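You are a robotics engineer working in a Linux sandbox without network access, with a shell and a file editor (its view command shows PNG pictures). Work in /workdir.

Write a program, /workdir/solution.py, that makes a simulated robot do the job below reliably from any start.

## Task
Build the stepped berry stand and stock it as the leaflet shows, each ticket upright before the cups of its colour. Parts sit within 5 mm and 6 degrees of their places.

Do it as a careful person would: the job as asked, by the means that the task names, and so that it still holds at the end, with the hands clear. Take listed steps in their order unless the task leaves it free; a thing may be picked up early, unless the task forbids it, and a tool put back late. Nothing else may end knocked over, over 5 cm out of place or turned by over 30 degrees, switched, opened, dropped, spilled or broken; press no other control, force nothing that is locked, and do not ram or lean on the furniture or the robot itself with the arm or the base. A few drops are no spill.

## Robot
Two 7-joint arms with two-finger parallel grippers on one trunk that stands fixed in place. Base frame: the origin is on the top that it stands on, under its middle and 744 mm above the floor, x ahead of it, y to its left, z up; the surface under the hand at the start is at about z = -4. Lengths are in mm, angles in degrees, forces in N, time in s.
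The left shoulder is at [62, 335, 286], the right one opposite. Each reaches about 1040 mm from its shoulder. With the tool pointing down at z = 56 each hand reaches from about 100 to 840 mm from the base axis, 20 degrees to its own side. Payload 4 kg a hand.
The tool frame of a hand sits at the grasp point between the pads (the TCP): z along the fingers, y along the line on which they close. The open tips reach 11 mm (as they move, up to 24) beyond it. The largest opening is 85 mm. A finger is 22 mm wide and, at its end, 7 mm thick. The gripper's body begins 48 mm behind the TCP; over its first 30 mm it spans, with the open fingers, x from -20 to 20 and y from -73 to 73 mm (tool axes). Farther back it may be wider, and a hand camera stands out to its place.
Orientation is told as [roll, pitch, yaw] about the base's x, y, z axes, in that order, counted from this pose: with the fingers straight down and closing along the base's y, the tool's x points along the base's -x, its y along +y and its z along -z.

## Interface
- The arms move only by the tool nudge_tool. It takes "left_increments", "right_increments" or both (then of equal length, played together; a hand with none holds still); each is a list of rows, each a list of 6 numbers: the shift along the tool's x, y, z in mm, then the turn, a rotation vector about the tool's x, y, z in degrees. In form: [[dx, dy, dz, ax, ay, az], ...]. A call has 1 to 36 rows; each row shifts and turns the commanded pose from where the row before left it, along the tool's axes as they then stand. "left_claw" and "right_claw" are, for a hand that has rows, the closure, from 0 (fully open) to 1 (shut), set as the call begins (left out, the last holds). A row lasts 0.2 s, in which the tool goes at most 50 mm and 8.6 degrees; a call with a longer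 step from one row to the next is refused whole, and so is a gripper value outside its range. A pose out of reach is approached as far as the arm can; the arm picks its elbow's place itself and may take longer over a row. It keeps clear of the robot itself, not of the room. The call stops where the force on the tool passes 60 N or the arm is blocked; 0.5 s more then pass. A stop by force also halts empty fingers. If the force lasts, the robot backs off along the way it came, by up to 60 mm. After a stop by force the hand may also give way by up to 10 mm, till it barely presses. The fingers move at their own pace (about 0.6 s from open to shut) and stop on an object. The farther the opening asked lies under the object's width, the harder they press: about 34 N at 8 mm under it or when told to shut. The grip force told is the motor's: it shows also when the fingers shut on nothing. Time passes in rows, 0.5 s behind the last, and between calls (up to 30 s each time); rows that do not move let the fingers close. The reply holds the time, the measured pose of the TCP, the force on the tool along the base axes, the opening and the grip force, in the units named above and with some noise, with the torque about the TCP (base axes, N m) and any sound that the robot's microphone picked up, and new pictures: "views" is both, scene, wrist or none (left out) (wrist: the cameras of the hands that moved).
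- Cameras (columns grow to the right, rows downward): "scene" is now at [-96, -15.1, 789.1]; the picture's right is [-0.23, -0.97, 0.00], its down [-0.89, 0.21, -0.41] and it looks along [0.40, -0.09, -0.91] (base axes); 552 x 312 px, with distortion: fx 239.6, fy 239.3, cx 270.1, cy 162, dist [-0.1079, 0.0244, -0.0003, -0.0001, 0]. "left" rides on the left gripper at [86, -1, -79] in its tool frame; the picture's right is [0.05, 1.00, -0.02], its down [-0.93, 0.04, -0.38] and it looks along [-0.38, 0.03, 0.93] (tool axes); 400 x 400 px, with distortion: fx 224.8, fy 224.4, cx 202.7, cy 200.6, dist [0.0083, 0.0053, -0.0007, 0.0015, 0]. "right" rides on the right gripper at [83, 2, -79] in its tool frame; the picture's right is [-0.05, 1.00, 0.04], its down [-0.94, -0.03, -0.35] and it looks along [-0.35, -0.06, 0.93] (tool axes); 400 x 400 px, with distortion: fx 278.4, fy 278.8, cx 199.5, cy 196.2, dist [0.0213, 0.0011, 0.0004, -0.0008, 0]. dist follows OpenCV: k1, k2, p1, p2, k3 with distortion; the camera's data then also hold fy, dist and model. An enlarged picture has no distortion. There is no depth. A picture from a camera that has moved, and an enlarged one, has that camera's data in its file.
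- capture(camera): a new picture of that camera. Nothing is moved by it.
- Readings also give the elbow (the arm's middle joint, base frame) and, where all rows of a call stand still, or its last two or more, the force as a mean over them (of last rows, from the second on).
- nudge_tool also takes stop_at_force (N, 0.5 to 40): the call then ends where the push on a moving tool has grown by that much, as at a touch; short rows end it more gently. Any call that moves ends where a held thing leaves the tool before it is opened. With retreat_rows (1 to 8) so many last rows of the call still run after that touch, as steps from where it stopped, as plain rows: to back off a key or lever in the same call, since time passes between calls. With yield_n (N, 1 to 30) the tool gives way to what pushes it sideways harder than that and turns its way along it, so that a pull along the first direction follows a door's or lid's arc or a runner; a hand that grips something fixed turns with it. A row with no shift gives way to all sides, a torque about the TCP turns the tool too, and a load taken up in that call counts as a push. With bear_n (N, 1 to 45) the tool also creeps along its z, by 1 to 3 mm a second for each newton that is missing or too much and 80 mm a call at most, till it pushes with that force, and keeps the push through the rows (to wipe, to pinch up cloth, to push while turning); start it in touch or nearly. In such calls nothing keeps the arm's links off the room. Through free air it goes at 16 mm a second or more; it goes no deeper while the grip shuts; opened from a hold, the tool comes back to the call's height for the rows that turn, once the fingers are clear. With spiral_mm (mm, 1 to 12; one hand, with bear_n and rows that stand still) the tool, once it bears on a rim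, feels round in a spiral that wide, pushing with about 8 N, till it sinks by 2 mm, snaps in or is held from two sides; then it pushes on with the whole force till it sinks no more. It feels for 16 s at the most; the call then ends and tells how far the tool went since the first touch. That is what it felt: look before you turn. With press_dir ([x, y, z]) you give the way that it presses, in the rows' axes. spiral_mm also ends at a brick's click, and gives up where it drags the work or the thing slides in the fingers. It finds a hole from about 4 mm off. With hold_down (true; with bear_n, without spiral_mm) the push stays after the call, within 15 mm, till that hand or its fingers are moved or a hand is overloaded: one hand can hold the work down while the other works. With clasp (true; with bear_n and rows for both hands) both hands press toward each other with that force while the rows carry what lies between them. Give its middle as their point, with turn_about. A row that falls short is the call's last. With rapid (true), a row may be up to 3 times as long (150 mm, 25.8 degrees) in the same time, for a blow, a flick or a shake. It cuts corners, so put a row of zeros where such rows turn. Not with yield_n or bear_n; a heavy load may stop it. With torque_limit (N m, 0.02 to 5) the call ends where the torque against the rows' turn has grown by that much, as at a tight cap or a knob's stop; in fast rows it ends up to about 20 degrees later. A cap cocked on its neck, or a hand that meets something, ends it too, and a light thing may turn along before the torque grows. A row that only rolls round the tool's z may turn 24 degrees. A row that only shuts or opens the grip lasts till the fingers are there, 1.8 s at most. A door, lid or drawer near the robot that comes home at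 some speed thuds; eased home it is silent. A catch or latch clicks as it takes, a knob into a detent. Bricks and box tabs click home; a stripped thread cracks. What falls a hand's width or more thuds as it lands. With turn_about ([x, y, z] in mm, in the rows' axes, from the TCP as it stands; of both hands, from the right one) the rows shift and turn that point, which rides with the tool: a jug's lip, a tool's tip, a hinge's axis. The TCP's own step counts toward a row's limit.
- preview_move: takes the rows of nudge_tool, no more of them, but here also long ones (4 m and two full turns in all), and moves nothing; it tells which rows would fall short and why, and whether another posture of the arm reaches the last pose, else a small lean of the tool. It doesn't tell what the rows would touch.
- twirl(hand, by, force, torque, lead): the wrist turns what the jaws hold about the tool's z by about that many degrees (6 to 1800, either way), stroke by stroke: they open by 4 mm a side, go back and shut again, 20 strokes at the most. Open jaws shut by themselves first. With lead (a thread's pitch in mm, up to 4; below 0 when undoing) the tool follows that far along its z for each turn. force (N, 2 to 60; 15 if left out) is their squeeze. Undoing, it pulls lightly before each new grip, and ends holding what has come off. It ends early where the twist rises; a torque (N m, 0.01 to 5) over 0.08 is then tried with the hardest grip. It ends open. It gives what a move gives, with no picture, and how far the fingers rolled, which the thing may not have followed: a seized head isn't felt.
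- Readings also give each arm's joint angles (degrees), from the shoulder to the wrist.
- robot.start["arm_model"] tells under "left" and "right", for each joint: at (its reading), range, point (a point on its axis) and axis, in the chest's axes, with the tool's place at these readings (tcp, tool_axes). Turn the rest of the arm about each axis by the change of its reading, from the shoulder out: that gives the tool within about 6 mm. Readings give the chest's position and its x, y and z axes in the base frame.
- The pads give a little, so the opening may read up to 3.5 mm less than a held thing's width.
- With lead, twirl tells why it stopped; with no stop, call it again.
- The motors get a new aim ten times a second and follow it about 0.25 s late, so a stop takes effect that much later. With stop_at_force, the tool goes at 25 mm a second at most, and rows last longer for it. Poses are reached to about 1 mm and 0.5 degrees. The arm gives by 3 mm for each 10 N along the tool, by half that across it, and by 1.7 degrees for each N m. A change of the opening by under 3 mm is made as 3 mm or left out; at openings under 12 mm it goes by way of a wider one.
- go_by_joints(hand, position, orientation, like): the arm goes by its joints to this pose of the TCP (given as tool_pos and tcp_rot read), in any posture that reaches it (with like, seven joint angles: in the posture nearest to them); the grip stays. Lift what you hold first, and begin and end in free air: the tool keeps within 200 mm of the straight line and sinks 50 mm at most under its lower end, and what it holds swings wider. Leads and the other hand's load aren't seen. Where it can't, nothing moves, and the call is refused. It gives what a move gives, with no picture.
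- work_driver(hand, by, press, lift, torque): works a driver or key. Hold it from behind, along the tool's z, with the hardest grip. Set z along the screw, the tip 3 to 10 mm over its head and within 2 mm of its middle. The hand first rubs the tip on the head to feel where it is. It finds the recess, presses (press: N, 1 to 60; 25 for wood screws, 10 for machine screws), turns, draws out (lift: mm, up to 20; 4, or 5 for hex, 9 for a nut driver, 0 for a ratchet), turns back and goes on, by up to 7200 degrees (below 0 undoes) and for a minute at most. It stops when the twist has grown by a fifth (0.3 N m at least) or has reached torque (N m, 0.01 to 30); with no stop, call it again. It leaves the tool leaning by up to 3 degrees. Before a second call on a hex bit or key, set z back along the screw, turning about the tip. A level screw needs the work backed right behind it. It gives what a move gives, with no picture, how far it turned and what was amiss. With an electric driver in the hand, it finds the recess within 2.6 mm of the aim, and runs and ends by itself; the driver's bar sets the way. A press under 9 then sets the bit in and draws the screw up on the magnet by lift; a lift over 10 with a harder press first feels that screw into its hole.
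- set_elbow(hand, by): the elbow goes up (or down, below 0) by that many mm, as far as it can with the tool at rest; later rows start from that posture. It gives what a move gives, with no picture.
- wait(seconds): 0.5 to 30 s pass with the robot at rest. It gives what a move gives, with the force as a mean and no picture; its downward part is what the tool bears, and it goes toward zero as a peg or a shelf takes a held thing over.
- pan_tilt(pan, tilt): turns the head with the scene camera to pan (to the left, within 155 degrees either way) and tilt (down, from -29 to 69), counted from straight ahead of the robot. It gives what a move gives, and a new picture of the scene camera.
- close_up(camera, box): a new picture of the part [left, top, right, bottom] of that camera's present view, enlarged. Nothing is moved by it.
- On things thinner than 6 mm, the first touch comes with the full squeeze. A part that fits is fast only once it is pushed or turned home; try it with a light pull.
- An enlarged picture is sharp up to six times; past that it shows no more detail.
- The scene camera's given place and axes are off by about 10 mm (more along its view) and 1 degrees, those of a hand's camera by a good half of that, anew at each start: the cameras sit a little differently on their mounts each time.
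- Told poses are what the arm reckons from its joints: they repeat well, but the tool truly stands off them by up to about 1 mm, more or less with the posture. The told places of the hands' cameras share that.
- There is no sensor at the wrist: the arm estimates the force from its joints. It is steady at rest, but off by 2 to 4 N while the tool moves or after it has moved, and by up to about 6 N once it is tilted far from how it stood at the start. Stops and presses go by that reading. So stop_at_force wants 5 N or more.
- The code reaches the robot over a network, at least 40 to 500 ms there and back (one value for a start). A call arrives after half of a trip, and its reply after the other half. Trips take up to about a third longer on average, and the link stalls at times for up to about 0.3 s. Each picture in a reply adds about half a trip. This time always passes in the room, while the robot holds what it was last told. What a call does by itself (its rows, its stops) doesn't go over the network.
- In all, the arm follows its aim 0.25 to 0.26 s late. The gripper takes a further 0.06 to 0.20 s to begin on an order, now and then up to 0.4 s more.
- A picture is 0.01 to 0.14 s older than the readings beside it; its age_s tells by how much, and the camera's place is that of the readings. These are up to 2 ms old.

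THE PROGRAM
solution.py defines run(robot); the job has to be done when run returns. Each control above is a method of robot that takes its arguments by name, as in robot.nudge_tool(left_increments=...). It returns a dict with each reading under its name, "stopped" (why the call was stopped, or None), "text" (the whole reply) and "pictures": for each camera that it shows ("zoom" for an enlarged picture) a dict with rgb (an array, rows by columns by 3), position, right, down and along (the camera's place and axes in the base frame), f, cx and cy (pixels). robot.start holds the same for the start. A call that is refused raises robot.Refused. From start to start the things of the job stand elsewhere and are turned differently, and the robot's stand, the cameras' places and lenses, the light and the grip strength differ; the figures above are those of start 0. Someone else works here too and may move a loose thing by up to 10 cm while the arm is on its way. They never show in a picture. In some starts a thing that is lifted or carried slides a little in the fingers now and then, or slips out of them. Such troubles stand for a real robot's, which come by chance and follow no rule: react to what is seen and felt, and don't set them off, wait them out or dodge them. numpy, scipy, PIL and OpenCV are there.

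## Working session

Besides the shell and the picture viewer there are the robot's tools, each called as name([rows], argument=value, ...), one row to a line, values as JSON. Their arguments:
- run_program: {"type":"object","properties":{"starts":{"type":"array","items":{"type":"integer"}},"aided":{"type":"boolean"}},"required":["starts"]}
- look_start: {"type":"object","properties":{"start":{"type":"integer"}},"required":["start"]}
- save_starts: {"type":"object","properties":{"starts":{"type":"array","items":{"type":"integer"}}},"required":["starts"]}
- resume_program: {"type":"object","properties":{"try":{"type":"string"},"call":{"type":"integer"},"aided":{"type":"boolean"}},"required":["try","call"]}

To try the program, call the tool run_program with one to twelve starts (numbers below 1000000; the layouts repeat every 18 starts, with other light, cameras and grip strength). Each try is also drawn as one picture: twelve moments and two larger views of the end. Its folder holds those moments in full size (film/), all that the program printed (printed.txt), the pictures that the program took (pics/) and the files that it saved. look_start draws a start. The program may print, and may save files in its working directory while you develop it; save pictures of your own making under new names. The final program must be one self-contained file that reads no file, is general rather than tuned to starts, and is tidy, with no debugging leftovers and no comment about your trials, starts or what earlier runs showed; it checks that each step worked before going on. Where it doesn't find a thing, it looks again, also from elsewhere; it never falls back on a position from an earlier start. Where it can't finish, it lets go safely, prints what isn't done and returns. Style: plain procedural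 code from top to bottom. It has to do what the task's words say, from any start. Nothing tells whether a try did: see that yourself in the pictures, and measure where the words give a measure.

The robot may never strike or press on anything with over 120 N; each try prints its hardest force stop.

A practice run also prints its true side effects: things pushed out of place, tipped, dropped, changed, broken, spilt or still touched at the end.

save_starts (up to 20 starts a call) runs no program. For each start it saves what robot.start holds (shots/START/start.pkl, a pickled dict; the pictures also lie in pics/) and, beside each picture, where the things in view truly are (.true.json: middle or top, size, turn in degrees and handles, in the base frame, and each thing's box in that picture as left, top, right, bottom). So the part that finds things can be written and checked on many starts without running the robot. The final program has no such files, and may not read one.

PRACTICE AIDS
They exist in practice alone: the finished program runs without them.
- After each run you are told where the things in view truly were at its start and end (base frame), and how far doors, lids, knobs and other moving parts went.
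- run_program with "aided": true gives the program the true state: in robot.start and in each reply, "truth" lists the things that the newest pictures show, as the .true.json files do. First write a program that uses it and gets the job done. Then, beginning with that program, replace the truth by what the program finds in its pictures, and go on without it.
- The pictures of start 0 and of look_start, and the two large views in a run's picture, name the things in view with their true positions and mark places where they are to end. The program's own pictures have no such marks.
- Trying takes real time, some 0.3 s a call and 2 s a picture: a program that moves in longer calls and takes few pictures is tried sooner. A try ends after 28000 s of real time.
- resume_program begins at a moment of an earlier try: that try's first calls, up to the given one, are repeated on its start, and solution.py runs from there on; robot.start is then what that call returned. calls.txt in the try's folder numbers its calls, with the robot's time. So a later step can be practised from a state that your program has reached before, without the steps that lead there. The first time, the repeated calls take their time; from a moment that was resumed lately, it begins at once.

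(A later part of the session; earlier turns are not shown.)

```bash
cd /workdir && ls src dev && wc -l src/*.py && cat src/00_head.py src/20_shapes.py
```

```text
dev:
build.sh
c1.py
e1.py
e2.py
ed.py
geo.py
geo2.py
h1.py
h2.py
h3.py
kin0.py
lg.sh
mont.py
off.py
ortho.py
p1.py
q1.py
q2.py
q3.py
q4.py
quiet.py
rect0.py
t0.py
t1.py
t2.py
t3.py
t4.py
t5.py
v0.py
v1.py
v2.py
v3.py
v4.py
v5.py
v6.py
v7.py
x_base.py
x_cup.py
x_rel.py
x_truth.py

src:
00_head.py
10_geom.py
20_shapes.py
25_clear.py
30_see.py
40_act.py
50_find.py
60_survey.py
70_plan.py
75_move_parts.py
80_world.py
   66 src/00_head.py
  148 src/10_geom.py
  209 src/20_shapes.py
   71 src/25_clear.py
  118 src/30_see.py
  239 src/40_act.py
  266 src/50_find.py
  136 src/60_survey.py
  127 src/70_plan.py
  288 src/75_move_parts.py
   87 src/80_world.py
 1755 total
"""Builds the stepped berry stand and stocks it as the leaflet shows.

Lengths are in mm and angles in degrees. A pose is a 4 x 4 matrix in the base frame.
"""
from types import SimpleNamespace

import cv2
import numpy as np
from scipy import ndimage
from scipy.sparse.csgraph import dijkstra
from scipy.spatial.transform import Rotation

HANDS = ("left", "right")
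X, Y, Z = np.eye(3)
DOWN = np.diag([-1.0, 1.0, -1.0, 1.0])
PARKED = np.array([0.0, -22.0, 0.0, 80.0, 0.0, 65.0, 0.0])
HOVER, LIFT = 100, 75  # how far off the tool waits before a grip, and how high it lifts
SPARES, SLACK = (15, 7), 8.5  # how much wider than a thing the fingers open to take it and to leave it
ON_TABLE, ANYHOW = [7, 7, 0.3, 0.1, 0.1, 5], [14, 14, 14, 12, 12, 8]  # leeway of a fit along and about x, y and z

# Proportions of the kit; its size is measured. A part's origin is the middle of its foot, x runs along it.
# The plinth's ticket rail lies toward -y, a side's highest step toward +x.
PLINTH = SimpleNamespace(length=288, width=240, height=21.8, groove_x=123.2, groove_y=10.9, groove_length=198,
                         groove_width=12.85, rail_y=-108.5, rail_length=218.6, rail_width=17.8, rail_top=33.8, pitch=73.55,
                         slot_length=57.25, slot_width=4.85, groove_floor=4, slot_floor=22)
SIDE = SimpleNamespace(run=65.45, thickness=11.9, low=37.7, rise=31.7, peg_radius=3.9, peg_shoulder=13.5, peg_height=16)
TREAD = SimpleNamespace(length=274, width=53.6, height=12.9, hole_x=123.1, hole_radius=4.4, pitch=73.4, pocket_radius=19.75,
                        pocket_floor=4)
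TICKET = SimpleNamespace(length=55.55, thickness=3.97, height=39.7)
CUP = SimpleNamespace(foot_radius=17.4, neck_radius=22.6, neck=43.5, rim_radius=23.7, rim=45.8, mouth_radius=21.7, height=65.3)
RACK = SimpleNamespace(floor=4, depth=16)
LEAFLET = SimpleNamespace(width=438, height=310, slope=60)
# How far under a board's width the fingers close, for a weak and for a strong gripper (its force in N when shut).
STRENGTHS, SQUEEZE = (30, 45), (8, 6)
# How deep a part's seat is, and how far above the seat's floor it is let go.
ENTRY = {"side": 18, "tread": 16, "cup": 9, "ticket": 12}
LET_GO = {"side": 0, "tread": 0, "cup": 0, "ticket": 4}
# Offsets at which a part is tried in its seat, one after the other.
PROBES = ((0, 0), (0, 0), (0, 0), (0, 0.8), (0, -0.8), (1.4, 0), (-1.4, 0), (1.2, 1), (-1.2, -1), (1.2, -1), (-1.2, 1), (2.8, 0), (-2.8, 0))
# Turns about its x in which a part lies on the table, and in which it may lean on something.
LYING = {"side": (0, 90, -90), "tread": (0, 90, 180), "cup": (0, 82), "ticket": (0, 90)}
LEANING = {"side": (30, -30, 60, -60), "tread": (30, 60), "cup": (40, 120), "ticket": (30, 60)}
# Share of its outline that a picture has to show for a part to count as seen.
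TRUST = {"side": 0.45, "tread": 0.8, "cup": 0.4, "ticket": 0.5}

# Weights of red, green and blue that rise across an edge toward the named surface.
BRIGHT = np.array([0.33, 0.34, 0.33])
WOODEN = np.array([1.0, 0.0, -1.0])
CHALKY = np.array([0.0, 0.3, 0.7])
COLOURS = {"red": np.array([0.8, -0.8, 0.0]), "green": np.array([-0.7, 1.5, -0.8]), "blue": np.array([-0.6, -0.5, 1.1])}
# Hue, its leeway and the least saturation of a paint, in the plane of log(red / green) and log(green / blue).
PAINTS = {"wood": (46, 34, 0.12), "red": (-6, 24, 0.35), "green": (118, 34, 0.18), "blue": (-110, 32, 0.15)}


class Trouble(Exception):
    """A step did not work out."""


class Refusal(Trouble):
    """The robot refused a call."""


def varied(record, **changes):
    return SimpleNamespace(**{**vars(record), **changes})


# ---------------------------------------------------------------- shapes of the parts

def block(low, high, rounding=0.0):
    """A box with rounded edges as one row: axes, middle, half sizes, rounding."""
    low, high = np.asarray(low, float), np.asarray(high, float)
    return np.r_[np.eye(3).ravel(), (low + high) / 2, np.abs(high - low) / 2 - rounding, rounding]


def rod(a, b, radius):
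    along = unit(np.subtract(b, a))
    side = unit(np.cross(along, np.eye(3)[np.argmin(np.abs(along))]))
    return np.r_[side, np.cross(along, side), along, np.add(a, b) / 2, 0, 0, length(np.subtract(b, a)) / 2, radius]


def moved(blocks, pose, scale=1.0):
    blocks = np.reshape(blocks, (-1, 16))
    axes = blocks[:, :9].reshape(-1, 3, 3) @ pose[:3, :3].T
    return np.c_[axes.reshape(-1, 9), apply(pose, blocks[:, 9:12] * scale), blocks[:, 12:] * scale]


def within_blocks(points, blocks):
    """Coordinates of points in the axes of each block."""
    axes = blocks[:, :9].reshape(-1, 3, 3)
    local = points @ axes.reshape(-1, 3).T - np.einsum("nij,nj->ni", axes, blocks[:, 9:12]).ravel()
    return local.reshape(*points.shape[:-1], -1, 3)


def oblong(x, y, z, size_x, size_y):
    return np.array([[-1, -1, 0], [1, -1, 0], [1, 1, 0], [-1, 1, 0]]) * [size_x / 2, size_y / 2, 0] + [x, y, z]


def circle(x, y, z, radius, count=32):
    angle = np.arange(count) * 2 * np.pi / count
    return np.c_[x + radius * np.cos(angle), y + radius * np.sin(angle), np.full(count, z)]


def edge(a, b, inner, outer, tint, spacing):
    """Samples of an edge that shows while the face on its left is seen and the other is not.

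    A row holds the place, the edge's direction, the two faces' normals and the colour weights.
    """
    count = max(1, round(length(b - a) / spacing))
    share = (np.arange(count)[:, None] + 1) / (count + 1)
    return np.c_[a + (b - a) * share, np.tile(np.r_[unit(b - a), inner, outer, tint], (count, 1))]


def moved_edges(edges, pose, scale=1.0):
    directions = edges[:, 3:12].reshape(-1, 3) @ pose[:3, :3].T
    return np.c_[apply(pose, edges[:, :3] * scale), directions.reshape(-1, 9), edges[:, 12:]]


def solid_edges(low, high, tint, spacing, parts="low high wall"):
    """Outline samples of the solid between two rings that run anticlockwise as seen from beyond the second."""
    up = unit(high.mean(0) - low.mean(0))
    walls = unit(np.cross(np.roll(low, -1, 0) - low, high - low))
    rows = []
    for i, wall in enumerate(walls):
        j = (i + 1) % len(walls)
        for part, a, b, other in (("low", low[i], low[j], -up), ("high", high[j], high[i], up),
                                  ("wall", low[j], high[j], walls[j])):
            if part in parts:
                rows += [edge(a, b, wall, other, tint, spacing), edge(b, a, other, wall, tint, spacing)]
    return np.vstack(rows)


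def ring_edges(ring, tint, spacing):
    """Samples of a patch or hole on an upward face."""
    return np.vstack([edge(a, b, Z, -Z, tint, spacing) for a, b in zip(ring, np.roll(ring, -1, 0))])


def plinth_shape():
    p = PLINTH
    edges = [solid_edges(oblong(0, 0, 0, p.length, p.width), oblong(0, 0, p.height, p.length, p.width), WOODEN, 14),
             ring_edges(oblong(0, p.rail_y, p.rail_top, p.rail_length, p.rail_width), BRIGHT, 10)]
    for i in (-1, 1):
        edges.append(ring_edges(oblong(i * p.groove_x, p.groove_y, p.height, p.groove_width, p.groove_length), -BRIGHT, 5))
    for i in (-1, 0, 1):
        edges.append(ring_edges(oblong(i * p.pitch, p.rail_y, p.rail_top, p.slot_length, p.slot_width), -BRIGHT, 6))
    blocks = [block([-p.length / 2, -p.width / 2, 0], [p.length / 2, p.width / 2, p.height]),
              block([-p.rail_length / 2, p.rail_y - p.rail_width / 2, 0],
                    [p.rail_length / 2, p.rail_y + p.rail_width / 2, p.rail_top])]
    return np.vstack(edges), np.array(blocks), np.vstack([circle(0, 0, p.height, 100, 8), oblong(0, 0, p.height, 200, 200)])


def side_shape():
    s = SIDE
    profile, edges, blocks = [[-1.5 * s.run, 0, 0]], [], []
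    for i in range(3):
        x, top = (i - 1) * s.run, s.low + i * s.rise
        profile += [[x - s.run / 2, 0, top], [x + s.run / 2, 0, top]]
        edges += [solid_edges(circle(x, 0, top, s.peg_radius, 16), circle(x, 0, top + s.peg_shoulder, s.peg_radius, 16), WOODEN, 4),
                  ring_edges(oblong(x, 0, top, s.run, s.thickness), CHALKY, 6),
                  edge(*oblong(x, 0, top, s.run, s.thickness)[[3, 0]], Z, -Z, CHALKY, 1.5)]
        blocks += [block([x - s.run / 2, -s.thickness / 2, 0], [1.5 * s.run, s.thickness / 2, top]),
                   block([x - 2.7, -2.7, top], [x + 2.7, 2.7, top + s.peg_height])]
    profile = np.array(profile + [[1.5 * s.run, 0, 0]])
    edges.append(solid_edges(profile - Y * s.thickness / 2, profile + Y * s.thickness / 2, CHALKY, 6))
    spots = [[(i - 1) * s.run + x, 0, s.low + i * s.rise - z] for i in range(3) for x, z in ((-24, 7), (-12, 1), (12, 1), (24, 7))]
    return np.vstack(edges), np.array(blocks), np.array(spots)


def tread_shape():
    t = TREAD
    edges = [solid_edges(oblong(0, 0, 0, t.length, t.width), oblong(0, 0, t.height, t.length, t.width), WOODEN, 8)]
    edges += [ring_edges(circle(i * t.pitch, 0, t.height, t.pocket_radius), -BRIGHT, 8) for i in (-1, 0, 1)]
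    edges += [ring_edges(circle(i * t.hole_x, 0, t.height, t.hole_radius, 16), -BRIGHT, 8) for i in (-1, 1)]
    blocks = [block([-t.length / 2, -t.width / 2, 0], [t.length / 2, t.width / 2, t.height])]
    return np.vstack(edges), np.array(blocks), np.vstack([oblong(0, 0, t.height, x, 34) for x in (74, 200, 254)])


def ticket_shape(tint):
    t = TICKET
    edges = solid_edges(oblong(0, 0, 0, t.length, t.thickness), oblong(0, 0, t.height, t.length, t.thickness), tint, 2)
    blocks = [block([-t.length / 2, -t.thickness / 2, 0], [t.length / 2, t.thickness / 2, t.height])]
    return edges, np.array(blocks), np.array([[x, 0, z] for x in (-22, -18, 18, 22) for z in (20, 36)])


def cup_shape(tint):
    c = CUP
    collar = circle(0, 0, c.neck, c.rim_radius, 48)
    edges = [solid_edges(circle(0, 0, 0, c.foot_radius), circle(0, 0, c.neck, c.neck_radius), tint, 3, "low wall"),
             solid_edges(collar, circle(0, 0, c.rim, c.rim_radius, 48), BRIGHT, 8, "low high"),
             ring_edges(circle(0, 0, c.rim, c.mouth_radius, 48), -BRIGHT, 8)]
    spots = np.vstack([circle(0, 0, z, radius, 8) for z, radius in ((2, 15), (25, 18), (49, 18), (58, 9))])
    return np.vstack(edges), np.array([block([-14, -14, c.rim], [14, 14, 0.93 * c.height])]), spots


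def leaflet_shape():
    size = LEAFLET.width, LEAFLET.height
    blocks = [block([-size[0] / 2, 0, -6], [size[0] / 2, size[1], 0])]
    return ring_edges(oblong(0, size[1] / 2, 0, *size), BRIGHT, 12), np.array(blocks), oblong(0, size[1] / 2, 0, *np.subtract(size, 50))


def new_thing(kind, pose=None, colour=None):
    """A thing has edges to fit, spots that show its paint, a core that hides its own edges and blocks to keep clear of."""
    shape, paint = {"plinth": (plinth_shape, "wood"), "side": (side_shape, "white"), "tread": (tread_shape, "wood"),
                    "ticket": (ticket_shape, colour), "cup": (cup_shape, colour), "leaflet": (leaflet_shape, "white")}[kind]
    edges, core, spots = shape(COLOURS[colour]) if colour else shape()
    blocks = np.array([rod(8 * Z, (CUP.rim + 1) * Z, CUP.rim_radius)]) if kind == "cup" else core
    return SimpleNamespace(kind=kind, colour=colour, name=f"{colour or ''} {kind}".strip(), pose=pose, edges=edges,
                           spots=spots, paint=paint, core=core, blocks=blocks, seat=None, rack=None, last_seen=None,
                           misses=dict.fromkeys(HANDS, 0), sunk=RACK.depth * (kind in ("side", "ticket")))


def sized(pose, scale):
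    return pose @ np.diag([scale, scale, scale, 1.0])


def middle_of(w, thing, pose):
    return apply(sized(pose, w.scale), thing.spots.mean(0))


def resting(w, thing, turned):
    """Pose in which the thing, so turned, rests on the level zero with its middle over the origin."""
    lowest = apply(sized(turned, w.scale), thing.edges[:, :3])[:, 2].min()
    return shift(*-middle_of(w, thing, turned)[:2], -lowest) @ turned


def likenesses(thing):
    """Turns that leave the thing looking the same."""
    return turn(Z, {"cup": np.arange(0, 360, 10), "tread": [0, 180], "ticket": [0, 180]}.get(thing.kind, [0]))


def misfit(thing, pose, target):
    """Distance and angle of a thing from the target, its likenesses allowed for."""
    distance, angle = min(gap(pose, target @ likeness) for likeness in likenesses(thing))
    return distance, tilt_of(inverse(target) @ pose) if thing.kind == "cup" else angle


# ---------------------------------------------------------------- shape of the robot

def tip_reach(opening):
    """How far the finger tips stand out beyond the tool's middle."""
    return 24 - 57 * (1 - np.sqrt(1 - ((opening / 2 - 6) / 57) ** 2))


def hand_blocks(opening):
    """Five blocks for the body and the camera, then those of the fingers."""
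    tip, half = tip_reach(opening), opening / 2
    blocks = [block([-20, -64 - opening / 10, -105], [20, 64 + opening / 10, -56], 8),
              block([-38, -40, -200], [38, 40, -96], 20),
              block([-54, -17, -121], [-30, 17, -82]),
              block([64, -17, -116], [103, 17, -78], 8),
              block([36, -48, -170], [81, 48, -136], 6)]
    for sign in (-1, 1):
        blocks += [block([-11, sign * half, tip - 38], [11, sign * (half + 7), tip]),
                   block([-11, sign * half, tip - 40], [11, sign * (half + 13.5), tip - 6])]
        root, knuckle, back, heel, crank = [1, sign, 1] * np.array([
            [0, 13, -77], [0, half + 8, tip - 45], [0, half + 9, tip - 14], [0, half + 26, tip - 51],
            [0, 55 + opening / 11, -63 - opening / 4]])
        for a, b, width in ((root, knuckle, 19.5), (knuckle, heel, 14), (back, heel, 14), (heel, crank, 16)):
            link = block([-width, -length(b - a) / 2 - 6, -6], [width, length(b - a) / 2 + 6, 6], 4)
            blocks.append(moved(link, shift(*(a + b) / 2) @ turn(X, bearing(*(b - a)[1:])))[0])
    return np.array(blocks)


def arm_blocks(w, hand):
    arm = w.arms[hand]
    tool, places, _ = (value[0] for value in chain(arm, w.reading[hand + "_joint angles"]))
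    bones = [arm.shoulder * [1, 1, 0], arm.shoulder, places[3], places[5], places[6]]
    limbs = [rod(a, b, radius) for a, b, radius in zip(bones, bones[1:], (50, 60, 52, 44))]
    return np.vstack([limbs, moved(hand_blocks(w.reading[hand + "_width"]), tool)])


def mast_blocks():
    return np.array([block([-50, -50, -60], [50, 50, 34], 20), block([-75, -28, 20], [72, 28, 88], 4),
                     rod([0, 0, 70], [-160, 0, 780], 22), rod([-160, 0, 790], [-110, 0, 790], 75)])
```

```bash
cd /workdir && cat src/10_geom.py src/25_clear.py src/30_see.py
```

```text
# ---------------------------------------------------------------- poses

def shift(x=0.0, y=0.0, z=0.0):
    pose = np.eye(4)
    pose[:3, 3] = x, y, z
    return pose


def turn(axis, angle):
    """Pose, or array of poses, turned about an axis through the origin."""
    angle = np.radians(np.asarray(angle, float))[..., None, None]
    cross = np.zeros((4, 4))
    cross[:3, :3] = np.cross(np.eye(3), axis)
    return np.eye(4) + np.sin(angle) * cross + (1 - np.cos(angle)) * (cross @ cross)


def twist(values):
    """Pose from a shift and a rotation vector."""
    pose = shift(*values[:3])
    pose[:3, :3] = cv2.Rodrigues(np.radians(np.asarray(values[3:6], float)))[0]
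    return pose


def rotation_vector(pose):
    return Rotation.from_matrix(pose[..., :3, :3]).as_rotvec(degrees=True)


def inverse(pose):
    return np.linalg.inv(pose)


def apply(pose, points):
    points = np.asarray(points, float)
    if pose.ndim == 2:
        return points @ pose[:3, :3].T + pose[:3, 3]
    return points @ pose[..., :3, :3].swapaxes(-1, -2) + pose[..., None, :3, 3]


def length(vectors):
    return np.linalg.norm(vectors, axis=-1)


def unit(vectors):
    return vectors / np.maximum(length(vectors), 1e-9)[..., None]


def wrap(angle):
    return (angle + 180.0) % 360.0 - 180.0


def bearing(x, y):
    return np.degrees(np.arctan2(y, x))


def yaw_of(pose):
    return bearing(pose[0, 0], pose[1, 0])


def tilt_of(pose):
    return np.degrees(np.arccos(np.clip(pose[2, 2], -1, 1)))


def gap(a, b):
    """Distance and angle between two poses."""
    return length(a[:3, 3] - b[:3, 3]), length(rotation_vector(inverse(a) @ b))


def between(a, b, share):
    pose = a @ twist(np.r_[0, 0, 0, rotation_vector(inverse(a) @ b) * share])
    pose[:3, 3] += (b[:3, 3] - a[:3, 3]) * share
    return pose


# ---------------------------------------------------------------- arm kinematics

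def chain(arm, joints):
    """Tool poses, joint places and joint axes for rows of joint angles."""
    joints = np.atleast_2d(joints)
    pose = np.tile(arm.chest, (len(joints), 1, 1))
    places, axes = [], []
    for i, (point, axis) in enumerate(zip(arm.points, arm.axes)):
        places.append(pose[:, :3, :3] @ point + pose[:, :3, 3])
        axes.append(pose[:, :3, :3] @ axis)
        link = turn(axis, joints[:, i] - arm.at[i])
        link[:, :3, 3] = point - link[:, :3, :3] @ point
        pose = pose @ link
    return pose @ arm.tool, np.stack(places, 1), np.stack(axes, 1)


def read_arm(start, hand):
    model = start["arm_model"][hand]
    chest, tool = shift(*start["chest position"]), shift(*model["tcp"])
    chest[:3, :3] = Rotation.from_matrix(np.array(start["chest axes"]).T).as_matrix()
    tool[:3, :3] = Rotation.from_matrix(np.array(model["tool_axes"]).T).as_matrix()
    arm = SimpleNamespace(chest=chest, tool=tool, at=np.array(model["at"]), limits=np.array(model["range"]),
                          points=np.array(model["point"]), axes=unit(np.array(model["axis"])))
    arm.upright, places, axes = (value[0] for value in chain(arm, np.zeros(7)))
    arm.signs = np.sign(axes @ (Y + Z))
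    arm.shoulder = np.r_[places[0, :2], places[1, 2]]
    arm.links = np.diff([places[1, 2], places[3, 2], places[5, 2], arm.upright[2, 3]])
    return arm


def follow(arm, joints, poses, rounds=3):
    """Least joint motion that brings the tool to nearby poses, and whether it gets there."""
    joints = np.array(np.atleast_2d(joints), float)
    for _ in range(rounds + 1):
        tool, places, axes = chain(arm, joints)
        miss = np.c_[(poses[..., :3, 3] - tool[:, :3, 3]) / 1000,
                     np.radians(rotation_vector(poses[..., :3, :3] @ tool[:, :3, :3].swapaxes(1, 2)))]
        rates = np.concatenate([np.cross(axes, tool[:, None, :3, 3] - places) / 1000, axes], 2)
        step = rates @ np.linalg.solve(rates.swapaxes(1, 2) @ rates + 1e-5 * np.eye(6), miss[..., None])
        joints += np.clip(np.degrees(step[..., 0]), -20, 20)
    return joints, length(miss) < 1.5e-3


def postures(arm, poses, swivels):
    """Joint angles for tool poses, the elbow swung from its highest place by the given angles."""
    upper, fore, hand = arm.links
    reach = poses[:, :3, 3] - hand * poses[:, :3, 2] - arm.shoulder
    span = np.clip(length(reach), 1.1 * (upper - fore), 0.999 * (upper + fore))
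    along = unit(reach)
    side = unit(np.cross(Z, along))
    out = (upper ** 2 - fore ** 2 + span ** 2) / (2 * span)
    swivels = np.radians(swivels)[:, None]
    elbow = along * out[:, None] + np.sqrt(upper ** 2 - out ** 2)[:, None] * (
        np.cos(swivels) * np.cross(along, side) + np.sin(swivels) * side)
    sense = np.where((elbow[:, :2] * along[:, :2]).sum(1) < 0, -1.0, 1.0)
    frame = np.tile(np.eye(4), (len(poses), 1, 1))
    joints = []
    for link, sign in ((elbow, sense), (along * span[:, None] - elbow, 1.0), (poses[:, :3, 2], None)):
        x, y, z = np.einsum("nij,ni->jn", frame[:, :3, :3], link)
        if sign is None:
            sign = np.where(x < -np.abs(y), -1.0, 1.0)
        joints += [bearing(sign * x, sign * y), sign * bearing(z, np.hypot(x, y))]
        frame = frame @ turn(Z, joints[-2]) @ turn(Y, joints[-1])
    rest = frame[:, :3, :3].swapaxes(1, 2) @ poses[:, :3, :3] @ arm.upright[:3, :3].T
    joints.append(bearing(rest[:, 0, 0], rest[:, 1, 0]))
    joints, reached = follow(arm, np.stack(joints, 1) * arm.signs, poses, 2)
    return wrap(joints), reached


def joint_room(arm, joints):
    """Degrees left to the nearest joint limit; a nearly straight or sharply bent elbow counts as one."""
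    room = np.minimum(joints - arm.limits[:, 0], arm.limits[:, 1] - joints).min(-1)
    return np.minimum(room, 61 - np.abs(joints[..., 3] - 75))


# ---------------------------------------------------------------- clearance

def beads(blocks, size):
    """Balls (place, radius) that cover the surfaces of blocks."""
    found = []
    for b in blocks:
        half = b[12:15] + b[15]
        radius = min(half.min(), max(size, b[15]))
        inner = half - radius
        grid = np.stack(np.meshgrid(*[np.linspace(-h, h, int(np.ceil(2 * h / (1.3 * max(radius, size)))) + 1) for h in inner]),
                        -1).reshape(-1, 3)
        grid = grid[(np.abs(grid) >= inner - 1e-6).any(1)]
        found.append(np.c_[grid @ b[:9].reshape(3, 3) + b[9:12], np.full(len(grid), radius)])
    return np.vstack(found)


def clearance(points, radii, blocks):
    """Least distance of each row of balls from the blocks."""
    least = np.full(len(points), 200.0)
    if not len(points) or not len(blocks):
        return least
    middles = points.mean(1)
    spans = (length(points - middles[:, None]) + radii).max(1)
    rough = length(np.maximum(np.abs(within_blocks(middles, blocks)) - blocks[:, 12:15], 0)) - blocks[:, 15]
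    for b, near in zip(blocks, rough.T - spans < 60):
        if near.any():
            over = np.abs((points[near] - b[9:12]) @ b[:9].reshape(3, 3).T) - b[12:15]
            away = length(np.maximum(over, 0)) + np.minimum(over.max(-1), 0) - b[15] - radii
            least[near] = np.minimum(least[near], away.min(1))
    return least


def swollen(blocks, by):
    return blocks + np.r_[np.zeros(15), by]


def other_hand(hand):
    return HANDS[hand == "left"]


def part_blocks(w, skip):
    return np.vstack([np.empty((0, 16))] + [moved(t.blocks, t.pose, w.scale) for t in w.things
                                            if t.pose is not None and not any(t is other for other in skip)])


def surroundings(w, skip=()):
    return np.vstack([block([-400, -1500, -500], [1500, 1500, w.table]), *w.room.values(), part_blocks(w, skip)])


def own_column(w, hand):
    shoulder = w.arms[hand].shoulder
    return np.array([rod(shoulder * [1, 1, 0], shoulder, 54), rod(shoulder - 40 * Z, shoulder, 72)])


def hand_room(w, hand, tools, balls, skip=()):
    """Clearance of balls that ride on the tool, for each of its poses."""
    blocks = np.vstack([surroundings(w, skip), swollen(arm_blocks(w, other_hand(hand)), 30), own_column(w, hand),
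                        swollen(mast_blocks(), 6)])
    return clearance(apply(tools, balls[:, :3]), balls[:, 3], blocks)


def limb_room(w, hand, joints, skip=()):
    """Clearance of upper arm, forearm and wrist for each posture."""
    _, places, _ = chain(w.arms[hand], joints)
    points = np.concatenate([np.linspace(places[:, a], places[:, b], count, axis=1)[:, first:]
                             for a, b, count, first in ((1, 3, 10, 3), (3, 5, 8, 1), (5, 6, 5, 1))], 1)
    blocks = np.vstack([surroundings(w, skip), swollen(arm_blocks(w, other_hand(hand)), 20), swollen(mast_blocks(), 20)])
    return np.minimum(clearance(points, np.repeat([58, 52, 42], [7, 7, 4]), blocks),
                      clearance(points[:, 12:], 44, own_column(w, hand)))


# ---------------------------------------------------------------- fitting shapes to pictures

def lens(view, correction):
    """Matrix from the base frame to pixels; the correction is shift, turn and change of focal length in percent."""
    focal = view.focal * (1 + correction[6] / 100)
    inner = np.array([[focal, 0, view.middle[0], 0], [0, focal, view.middle[1], 0], [0, 0, 1, 0], [0, 0, 0, 1]])
    return inner @ inverse(view.pose @ twist(correction))


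def lens_of(w, view):
    return lens(view, w.correction[view.camera])


def eye_of(w, view):
    return (view.pose @ twist(w.correction[view.camera]))[:3, 3]


def project(matrix, points):
    seen = apply(matrix, points)
    return seen[..., :2] / np.maximum(seen[..., 2:], 1e-3) - 1e6 * (seen[..., 2:] < 10)


def on_level(w, view, pixels, level):
    """Where the rays through pixels meet a level plane."""
    pixels, eye = np.asarray(pixels, float), eye_of(w, view)
    rays = apply(inverse(lens_of(w, view)), np.concatenate([pixels, np.ones_like(pixels[..., :1])], -1)) - eye
    return eye + rays * (level - eye[2]) / np.minimum(rays[..., 2:], -1e-3)


def in_picture(view, pixels, border=3):
    return ((pixels > border) & (pixels < np.array(view.image.shape[1::-1]) - 1 - border)).all(-1)


def sample(image, pixels):
    flat = np.clip(pixels, -9, 9999).astype(np.float32).reshape(-1, 2)
    padded = np.resize(flat, (len(flat) // 1024 + 1, 1024, 2))
    values = cv2.remap(image, padded, None, cv2.INTER_LINEAR, borderMode=cv2.BORDER_REPLICATE)
    return values.reshape(-1, *image.shape[2:])[:len(flat)].reshape(*pixels.shape[:-1], *image.shape[2:])


def hidden(points, eye, blocks, margin):
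    """Which points have a block between them and the eye."""
    behind = np.zeros(len(points), bool)
    for first in range(0, len(points) * bool(len(blocks)), 2000):
        start = within_blocks(points[first:first + 2000], blocks)
        way = within_blocks(eye, blocks) - start + 1e-9
        half = blocks[:, 12:15] + blocks[:, 15:] + margin
        a, b = (-half - start) / way, (half - start) / way
        behind[first:first + 2000] = (np.maximum(np.minimum(a, b).max(-1), 0) < np.minimum(np.maximum(a, b).min(-1), 0.9)).any(-1)
    return behind


def visible_edges(w, view, thing, pose):
    """The thing's edge samples that the view should show."""
    eye, placed = eye_of(w, view), sized(pose, w.scale)
    own_eye = apply(inverse(placed), eye)
    toward = unit(own_eye - thing.edges[:, :3])
    edges = thing.edges[((toward * thing.edges[:, 6:9]).sum(1) > 0) & ((toward * thing.edges[:, 9:12]).sum(1) <= 0)
                        & (np.abs((toward * thing.edges[:, 3:6]).sum(1)) < 0.96) & (thing.edges[:, 2] >= thing.sunk)]
    edges = edges[in_picture(view, project(lens_of(w, view) @ placed, edges[:, :3]))]
    points = apply(placed, edges[:, :3])
    return edges[~(hidden(edges[:, :3], own_eye, thing.core, -0.15) | hidden(points, eye, view.robot, 1.5)
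                   | hidden(points, eye, part_blocks(w, [thing]), -0.3))]


def edge_pixels(matrix, edges):
    """Pixels of edge samples and the directions from them into their faces."""
    pixels = project(matrix, edges[:, :3])
    along = unit(project(matrix, edges[:, :3] + 0.2 * edges[:, 3:6]) - pixels)
    return pixels, along[..., ::-1] * [1, -1]


def find_steps(view, pixels, inward, tints, reach):
    """Offset and strength of the colour step nearest to each expected edge point."""
    offsets = np.arange(-reach - 3, reach + 3.01, 0.5)
    sideways = inward[:, None, None, ::-1] * [1, -1] * np.array([-1.5, -0.5, 0.5, 1.5])[:, None]
    colours = sample(view.image, pixels[:, None, None] + inward[:, None, None] * offsets[:, None, None] + sideways).mean(2)
    slope = ndimage.gaussian_filter1d((colours * tints[:, None]).sum(-1), 1.8, axis=1, order=1) * 2
    slope /= colours.mean((1, 2))[:, None] + 15
    before, middle, after = slope[:, 4:-6], slope[:, 5:-5], slope[:, 6:-4]
    peaks = np.where((middle >= before) & (middle > after), np.maximum(middle, 0), 0)
    best = np.arange(len(pixels)), np.argmax(peaks / (1 + (offsets[5:-5] / reach) ** 2), 1)
    fine = 0.25 * (after[best] - before[best]) / np.maximum(2 * middle[best] - before[best] - after[best], 1e-9)
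    return offsets[5:-5][best[1]] + np.clip(fine, -0.25, 0.25), peaks[best]


def fit(sights, matrices, spread, reaches, guess=0.0):
    """Finds the unknowns that lay edge samples on the pictures' edges.

    sights pairs views with samples, matrices(unknowns) gives each pair's projection and spread says how far
    the unknowns may stray from zero. Returns them, their uncertainty and the share of samples found per pair.
    """
    spread = np.asarray(spread, float)
    values = guess + np.zeros(len(spread))
    for reach in reaches:
        found, weights = [], []
        for (view, edges), matrix in zip(sights, matrices(values)):
            pixels, inward = edge_pixels(matrix, edges)
            offset, strength = find_steps(view, pixels, inward, edges[:, 12:], reach)
            found.append((edges[:, :3], pixels + inward * offset[:, None], inward))
            weights.append(np.clip((strength - 0.008) / 0.05, 0, 1))
        weights = np.concatenate(weights)

        def misses(unknowns):
            return np.concatenate([((project(matrix, points) - pixels) * inward).sum(1)
                                   for (points, pixels, inward), matrix in zip(found, matrices(unknowns))])

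        miss = misses(values)
        rates = np.stack([misses(values + 0.001 * step) - miss for step in np.diag(spread)], 1) / 0.001
        for tolerance in reach * np.array([0.8, 0.5, 0.3, 0.25]):
            weighted = rates.T * (weights / (1 + (miss / tolerance) ** 2) ** 2 / (3 * tolerance) ** 2)
            doubt = np.linalg.inv(weighted @ rates + np.eye(len(spread)))
            step = -doubt @ (weighted @ miss + values / spread)
            values, miss = values + step * spread, miss + rates @ step
    good = np.split((np.abs(miss) < 1.2) & (weights > 0.1), np.cumsum([len(edges) for _, edges in sights])[:-1])
    return values, np.sqrt(np.diag(doubt)) * spread, np.array([hits.mean() for hits in good])
```

```bash
cd /workdir && cat src/40_act.py
```

```text
# ---------------------------------------------------------------- moving

def call(w, control, **arguments):
    try:
        reply = getattr(w.robot, control)(**arguments)
    except w.robot.Refused as refusal:
        raise Refusal(f"{control} was refused: {refusal}") from None
    if "left_tool_pos" in reply:
        w.reading = reply
        for hand, thing in w.held.items():
            if thing:
                thing.pose = tool_of(w, hand) @ w.hold[hand]
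    return reply


def tool_of(w, hand):
    roll, pitch, yaw = w.reading[hand + "_tcp_rot"]
    return shift(*w.reading[hand + "_tool_pos"]) @ turn(Z, yaw) @ turn(Y, pitch) @ turn(X, roll) @ DOWN


def joints_of(w, hand):
    return np.array(w.reading[hand + "_joint angles"])


def nudge(w, hand, rows, opening=None, **options):
    if opening is not None:
        options[hand + "_claw"] = float(np.clip(1 - opening / 85, 0, 1))
    return call(w, "nudge_tool", **{hand + "_increments": np.asarray(rows, float).tolist()}, **options)


def set_fingers(w, hand, opening):
    return nudge(w, hand, np.zeros((3, 6)), opening)[hand + "_width"]


def grip_force(w, hand):
    """The fingers' force; a small one is lost in the noise of a single reading."""
    forces = [w.reading[hand + "_grip_force"]]
    while len(forces) < (8 if max(forces) > 0.24 else 3) and forces[0] < 2.5:
        forces.append(call(w, "wait", seconds=0.5)[hand + "_grip_force"])
    return np.mean(forces)


def rows_between(start, goal, pace):
    distance, angle = gap(start, goal)
    count = min(34, int(max(distance / pace, angle / min(8.0, pace))) + 1)
    poses = np.array([between(start, goal, i / count) for i in range(count + 1)])
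    steps = inverse(poses[:-1]) @ poses[1:]
    return np.c_[steps[:, :3, 3], rotation_vector(steps)]


def glide(w, hand, goal, pace=25, opening=None):
    """Moves the tool along a straight line and lets it settle."""
    reply = nudge(w, hand, np.vstack([rows_between(tool_of(w, hand), goal, pace), np.zeros((1, 6))]), opening)
    distance, angle = gap(tool_of(w, hand), goal)
    if reply["stopped"] or distance > 8 or angle > 3:
        raise Trouble(reply["stopped"] or f"the {hand} hand fell short")


def feel(w, hand, goal, pace):
    """Moves the tool along a straight line until it touches something; tells whether it did."""
    rows = np.vstack([rows_between(tool_of(w, hand), goal, pace), np.zeros((1, 6))])
    return bool(nudge(w, hand, rows, stop_at_force=8)["stopped"])


def carried_balls(w, hand):
    blocks = hand_blocks(w.reading[hand + "_width"])
    if w.held[hand]:
        blocks = np.vstack([blocks, moved(w.held[hand].blocks, w.hold[hand], w.scale)])
    return beads(blocks, 14)


def posture_room(w, hand, joints):
    """Clearance of the whole arm with its load; the limbs need more of it than the hand."""
    skip = [w.held[hand]]
    return np.minimum(hand_room(w, hand, chain(w.arms[hand], joints)[0], carried_balls(w, hand), skip),
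                      limb_room(w, hand, joints, skip) - 5)


def route(w, hand, goal, detour):
    """Postures to pass on a clear way to the goal posture."""
    arm, start = w.arms[hand], joints_of(w, hand)
    ends = np.array([start, goal])
    end_tools, end_room = chain(arm, ends)[0], np.minimum(posture_room(w, hand, ends), 25)
    nodes = [ends]
    for way in (np.array([Z, Z]), unit(Z - 2 * end_tools[:, :3, 2])):
        joints = ends
        for rise in (50, 100, 150, 200):
            tools = end_tools.copy()
            tools[:, :3, 3] += rise * way
            joints, reached = follow(arm, joints, tools)
            nodes.append(joints[reached])
    for share in (0, 0.33, 0.67, 1):
        first, *_, last = start + (goal - start) * share
        nodes += [[[first * keep, lean, 0, bend, 0, 180 - lean - bend, last]]
                  for keep in (1, 0.6) for lean, bend in ((-12, 115), (8, 100), (3, 86), (25, 70))]
    nodes.append((start + goal) / 2 + w.random.normal(size=(40, 7)) * [30, 20, 30, 20, 20, 25, 40] + [0, -10, 0, -10, 0, 10, 0])
    nodes = np.vstack(nodes)
    nodes = nodes[(np.arange(len(nodes)) < 2) | (joint_room(arm, nodes) > 3) & (posture_room(w, hand, nodes) > end_room.min() - 2)]
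    costs = np.abs(nodes[:, None] - nodes).max(-1) + 0.3 * length(nodes[:, None] - nodes) + 25
    if detour:
        costs *= w.random.uniform(1, 2, costs.shape) * costs / 100
        costs[0, 1] = costs[1, 0] = np.inf
    checked = set()
    for _ in range(400):
        before = dijkstra(costs, indices=1, return_predecessors=True)[1]
        if before[0] < 0:
            break
        path = [0]
        while path[-1] != 1:
            path.append(before[path[-1]])
        legs = [leg for leg in zip(path, path[1:]) if leg not in checked]
        if not legs:
            return nodes[path[1:]]
        for a, b in legs:
            joints = np.linspace(nodes[a], nodes[b], int(length(nodes[a] - nodes[b]) / 3) + 8)
            tools = chain(arm, joints)[0]
            away = length(tools[:, None, :3, 3] - end_tools[:, :3, 3])
            checked.add((a, b))
            if (posture_room(w, hand, joints) < np.minimum((end_room - 3 + away / 10).min(1), 22)).any():
                costs[a, b] = costs[b, a] = np.inf
    raise Trouble(f"no clear way for the {hand} arm")


def travel(w, hand, goal):
    """Takes the arm to a posture, by another way if the robot refuses the first."""
    if np.abs(joints_of(w, hand) - goal).max() < 1.5:
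        return
    for detour in (False, True, True):
        try:
            for joints in route(w, hand, goal, detour):
                tool = chain(w.arms[hand], joints)[0][0]
                reply = call(w, "go_by_joints", hand=hand, position=tool[:3, 3].tolist(), like=joints.tolist(),
                             orientation=Rotation.from_matrix((tool @ DOWN)[:3, :3]).as_euler("xyz", degrees=True).tolist())
                if reply["stopped"] or gap(tool_of(w, hand), tool)[0] > 10:
                    raise Trouble(reply["stopped"] or f"the {hand} arm fell short")
        except Refusal:
            print("REFUSED", joints_of(w, hand), joints)  # DEV
            continue
        call(w, "wait", seconds=0.5)
        return
    raise Trouble(f"the {hand} arm was refused every way")


def best_postures(w, hand, paths, skip=()):
    """For each row of tool poses, the best posture in which to begin it and its cost (infinite if there is none)."""
    arm, swivels = w.arms[hand], np.array([0, 14, -14, 28, -28, 44, -44, 60, -60, 80, -80])
    poses = np.repeat(paths, len(swivels), 0)
    first, usable = postures(arm, poses[:, 0], np.tile(swivels, len(paths)))
    cost = np.where(usable, np.tile((swivels / 60) ** 2, len(paths)) + (first[:, 0] / 115) ** 6, np.inf)
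    joints, worst = first.copy(), np.zeros(len(first))
    for i in range(paths.shape[1]):
        alive = np.flatnonzero(np.isfinite(cost))
        if not len(alive):
            break
        joints[alive], reached = follow(arm, joints[alive], poses[alive, i])
        slack, room = joint_room(arm, joints[alive]), limb_room(w, hand, joints[alive], skip)
        cost[alive[~reached | (slack < 3) | (room < 12)]] = np.inf
        strain = (np.maximum(1 - slack / 16, 0) ** 2 + np.maximum(1 - room / 50, 0) ** 2
                  + 0.3 * np.maximum(1 - np.abs(joints[alive, 5]) / 20, 0) ** 2)
        worst[alive] = np.maximum(worst[alive], 5 * strain)
    cost = (cost + worst).reshape(len(paths), -1)
    return first.reshape(len(paths), -1, 7)[np.arange(len(paths)), cost.argmin(1)], cost.min(1)


def visit(w, hand, tools, costs=0.0):
    """Takes the tool to whichever of the poses suits the arm best."""
    joints, strain = best_postures(w, hand, tools[:, None], [w.held[hand]])
    strain += costs + np.abs(joints - joints_of(w, hand)).max(1) / 200
    strain[hand_room(w, hand, tools, carried_balls(w, hand), [w.held[hand]]) < 22] = np.inf
    if not np.isfinite(strain.min()):
        raise Trouble(f"the {hand} hand cannot get there")
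    travel(w, hand, joints[strain.argmin()])


def back_off(w, hand):
    """Raises the hand a little, as far as that goes."""
    tool = tool_of(w, hand)
    if tool[2, 3] < 200:
        nudge(w, hand, rows_between(tool, shift(z=LIFT) @ tool, 15))


# ---------------------------------------------------------------- taking pictures

def camera_pose(picture):
    pose = shift(*picture["position"])
    pose[:3, :3] = Rotation.from_matrix(np.c_[picture["right"], picture["down"], picture["along"]]).as_matrix()
    return pose


def snap(w, camera, box=None):
    """An undistorted view, white balanced, with the robot's shape at that moment."""
    height, width = w.robot.start["pictures"][camera]["rgb"].shape[:2]
    box = [0, 0, width, height] if box is None else [int(value) for value in box]
    picture = call(w, "close_up", camera=camera, box=box)["pictures"]["zoom"]
    return SimpleNamespace(camera=camera, pose=camera_pose(picture), focal=picture["f"],
                           middle=np.array([picture["cx"], picture["cy"]]), maps={},
                           image=(picture["rgb"] * w.balance[camera]).astype(np.float32),
                           robot=np.vstack([arm_blocks(w, "left"), arm_blocks(w, "right"), mast_blocks()[:-1]]))


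def snap_at(w, camera, points):
    """An enlarged view that frames the points as far as the camera sees them."""
    data = w.robot.start["pictures"][camera]
    pose = w.head if camera == "scene" else tool_of(w, camera) @ w.mount[camera]
    seen = apply(inverse(pose @ twist(w.correction[camera])), points)
    flat = np.clip(seen[:, :2] / np.maximum(seen[:, 2:], 1), -1.5, 1.5)
    radius = (flat ** 2).sum(1, keepdims=True)
    size = np.array(data["rgb"].shape[1::-1])
    first, second = data.get("dist", (0, 0))[:2]
    pixels = np.clip(flat * (1 + first * radius + second * radius ** 2) * data["f"] + [data["cx"], data["cy"]], 0, size)
    span = size * np.clip((np.ptp(pixels, axis=0) / size).max(), 0.22, 1)
    corner = np.clip((pixels.min(0) + pixels.max(0) - span) / 2, 0, size - span)
    return snap(w, camera, np.r_[corner, corner + span])


def turn_head(w, pan, tilt):
    w.head = camera_pose(call(w, "pan_tilt", pan=float(pan), tilt=float(tilt))["pictures"]["scene"])


def stitched(tiles):
    """One view from enlarged views that were taken from the same place."""
    focal = tiles[0].focal
    middle = np.max([tile.middle * focal / tile.focal for tile in tiles], 0)
    size = middle + np.max([(tile.image.shape[1::-1] - tile.middle) * focal / tile.focal for tile in tiles], 0)
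    total = 0
    for tile in tiles:
        zoom = focal / tile.focal
        weight = np.outer(*[np.hanning(count) for count in tile.image.shape[:2]])[..., None] ** 2 + 1e-6
        total += cv2.warpAffine((np.dstack([tile.image, np.ones_like(weight)]) * weight).astype(np.float32),
                                np.c_[zoom * np.eye(2), middle - zoom * tile.middle], tuple(size.astype(int)))
    return varied(tiles[0], middle=middle, image=total[..., :3] / np.maximum(total[..., 3:], 1e-12))


def panorama(w):
    size = np.array(w.robot.start["pictures"]["scene"]["rgb"].shape[1::-1])
    corners = [np.array([x, y]) for y in (0, 0.32, 0.64) for x in (0, 0.32, 0.64)]
    return stitched([snap(w, "scene", np.r_[corner * size, (corner + 0.36) * size]) for corner in corners])
```

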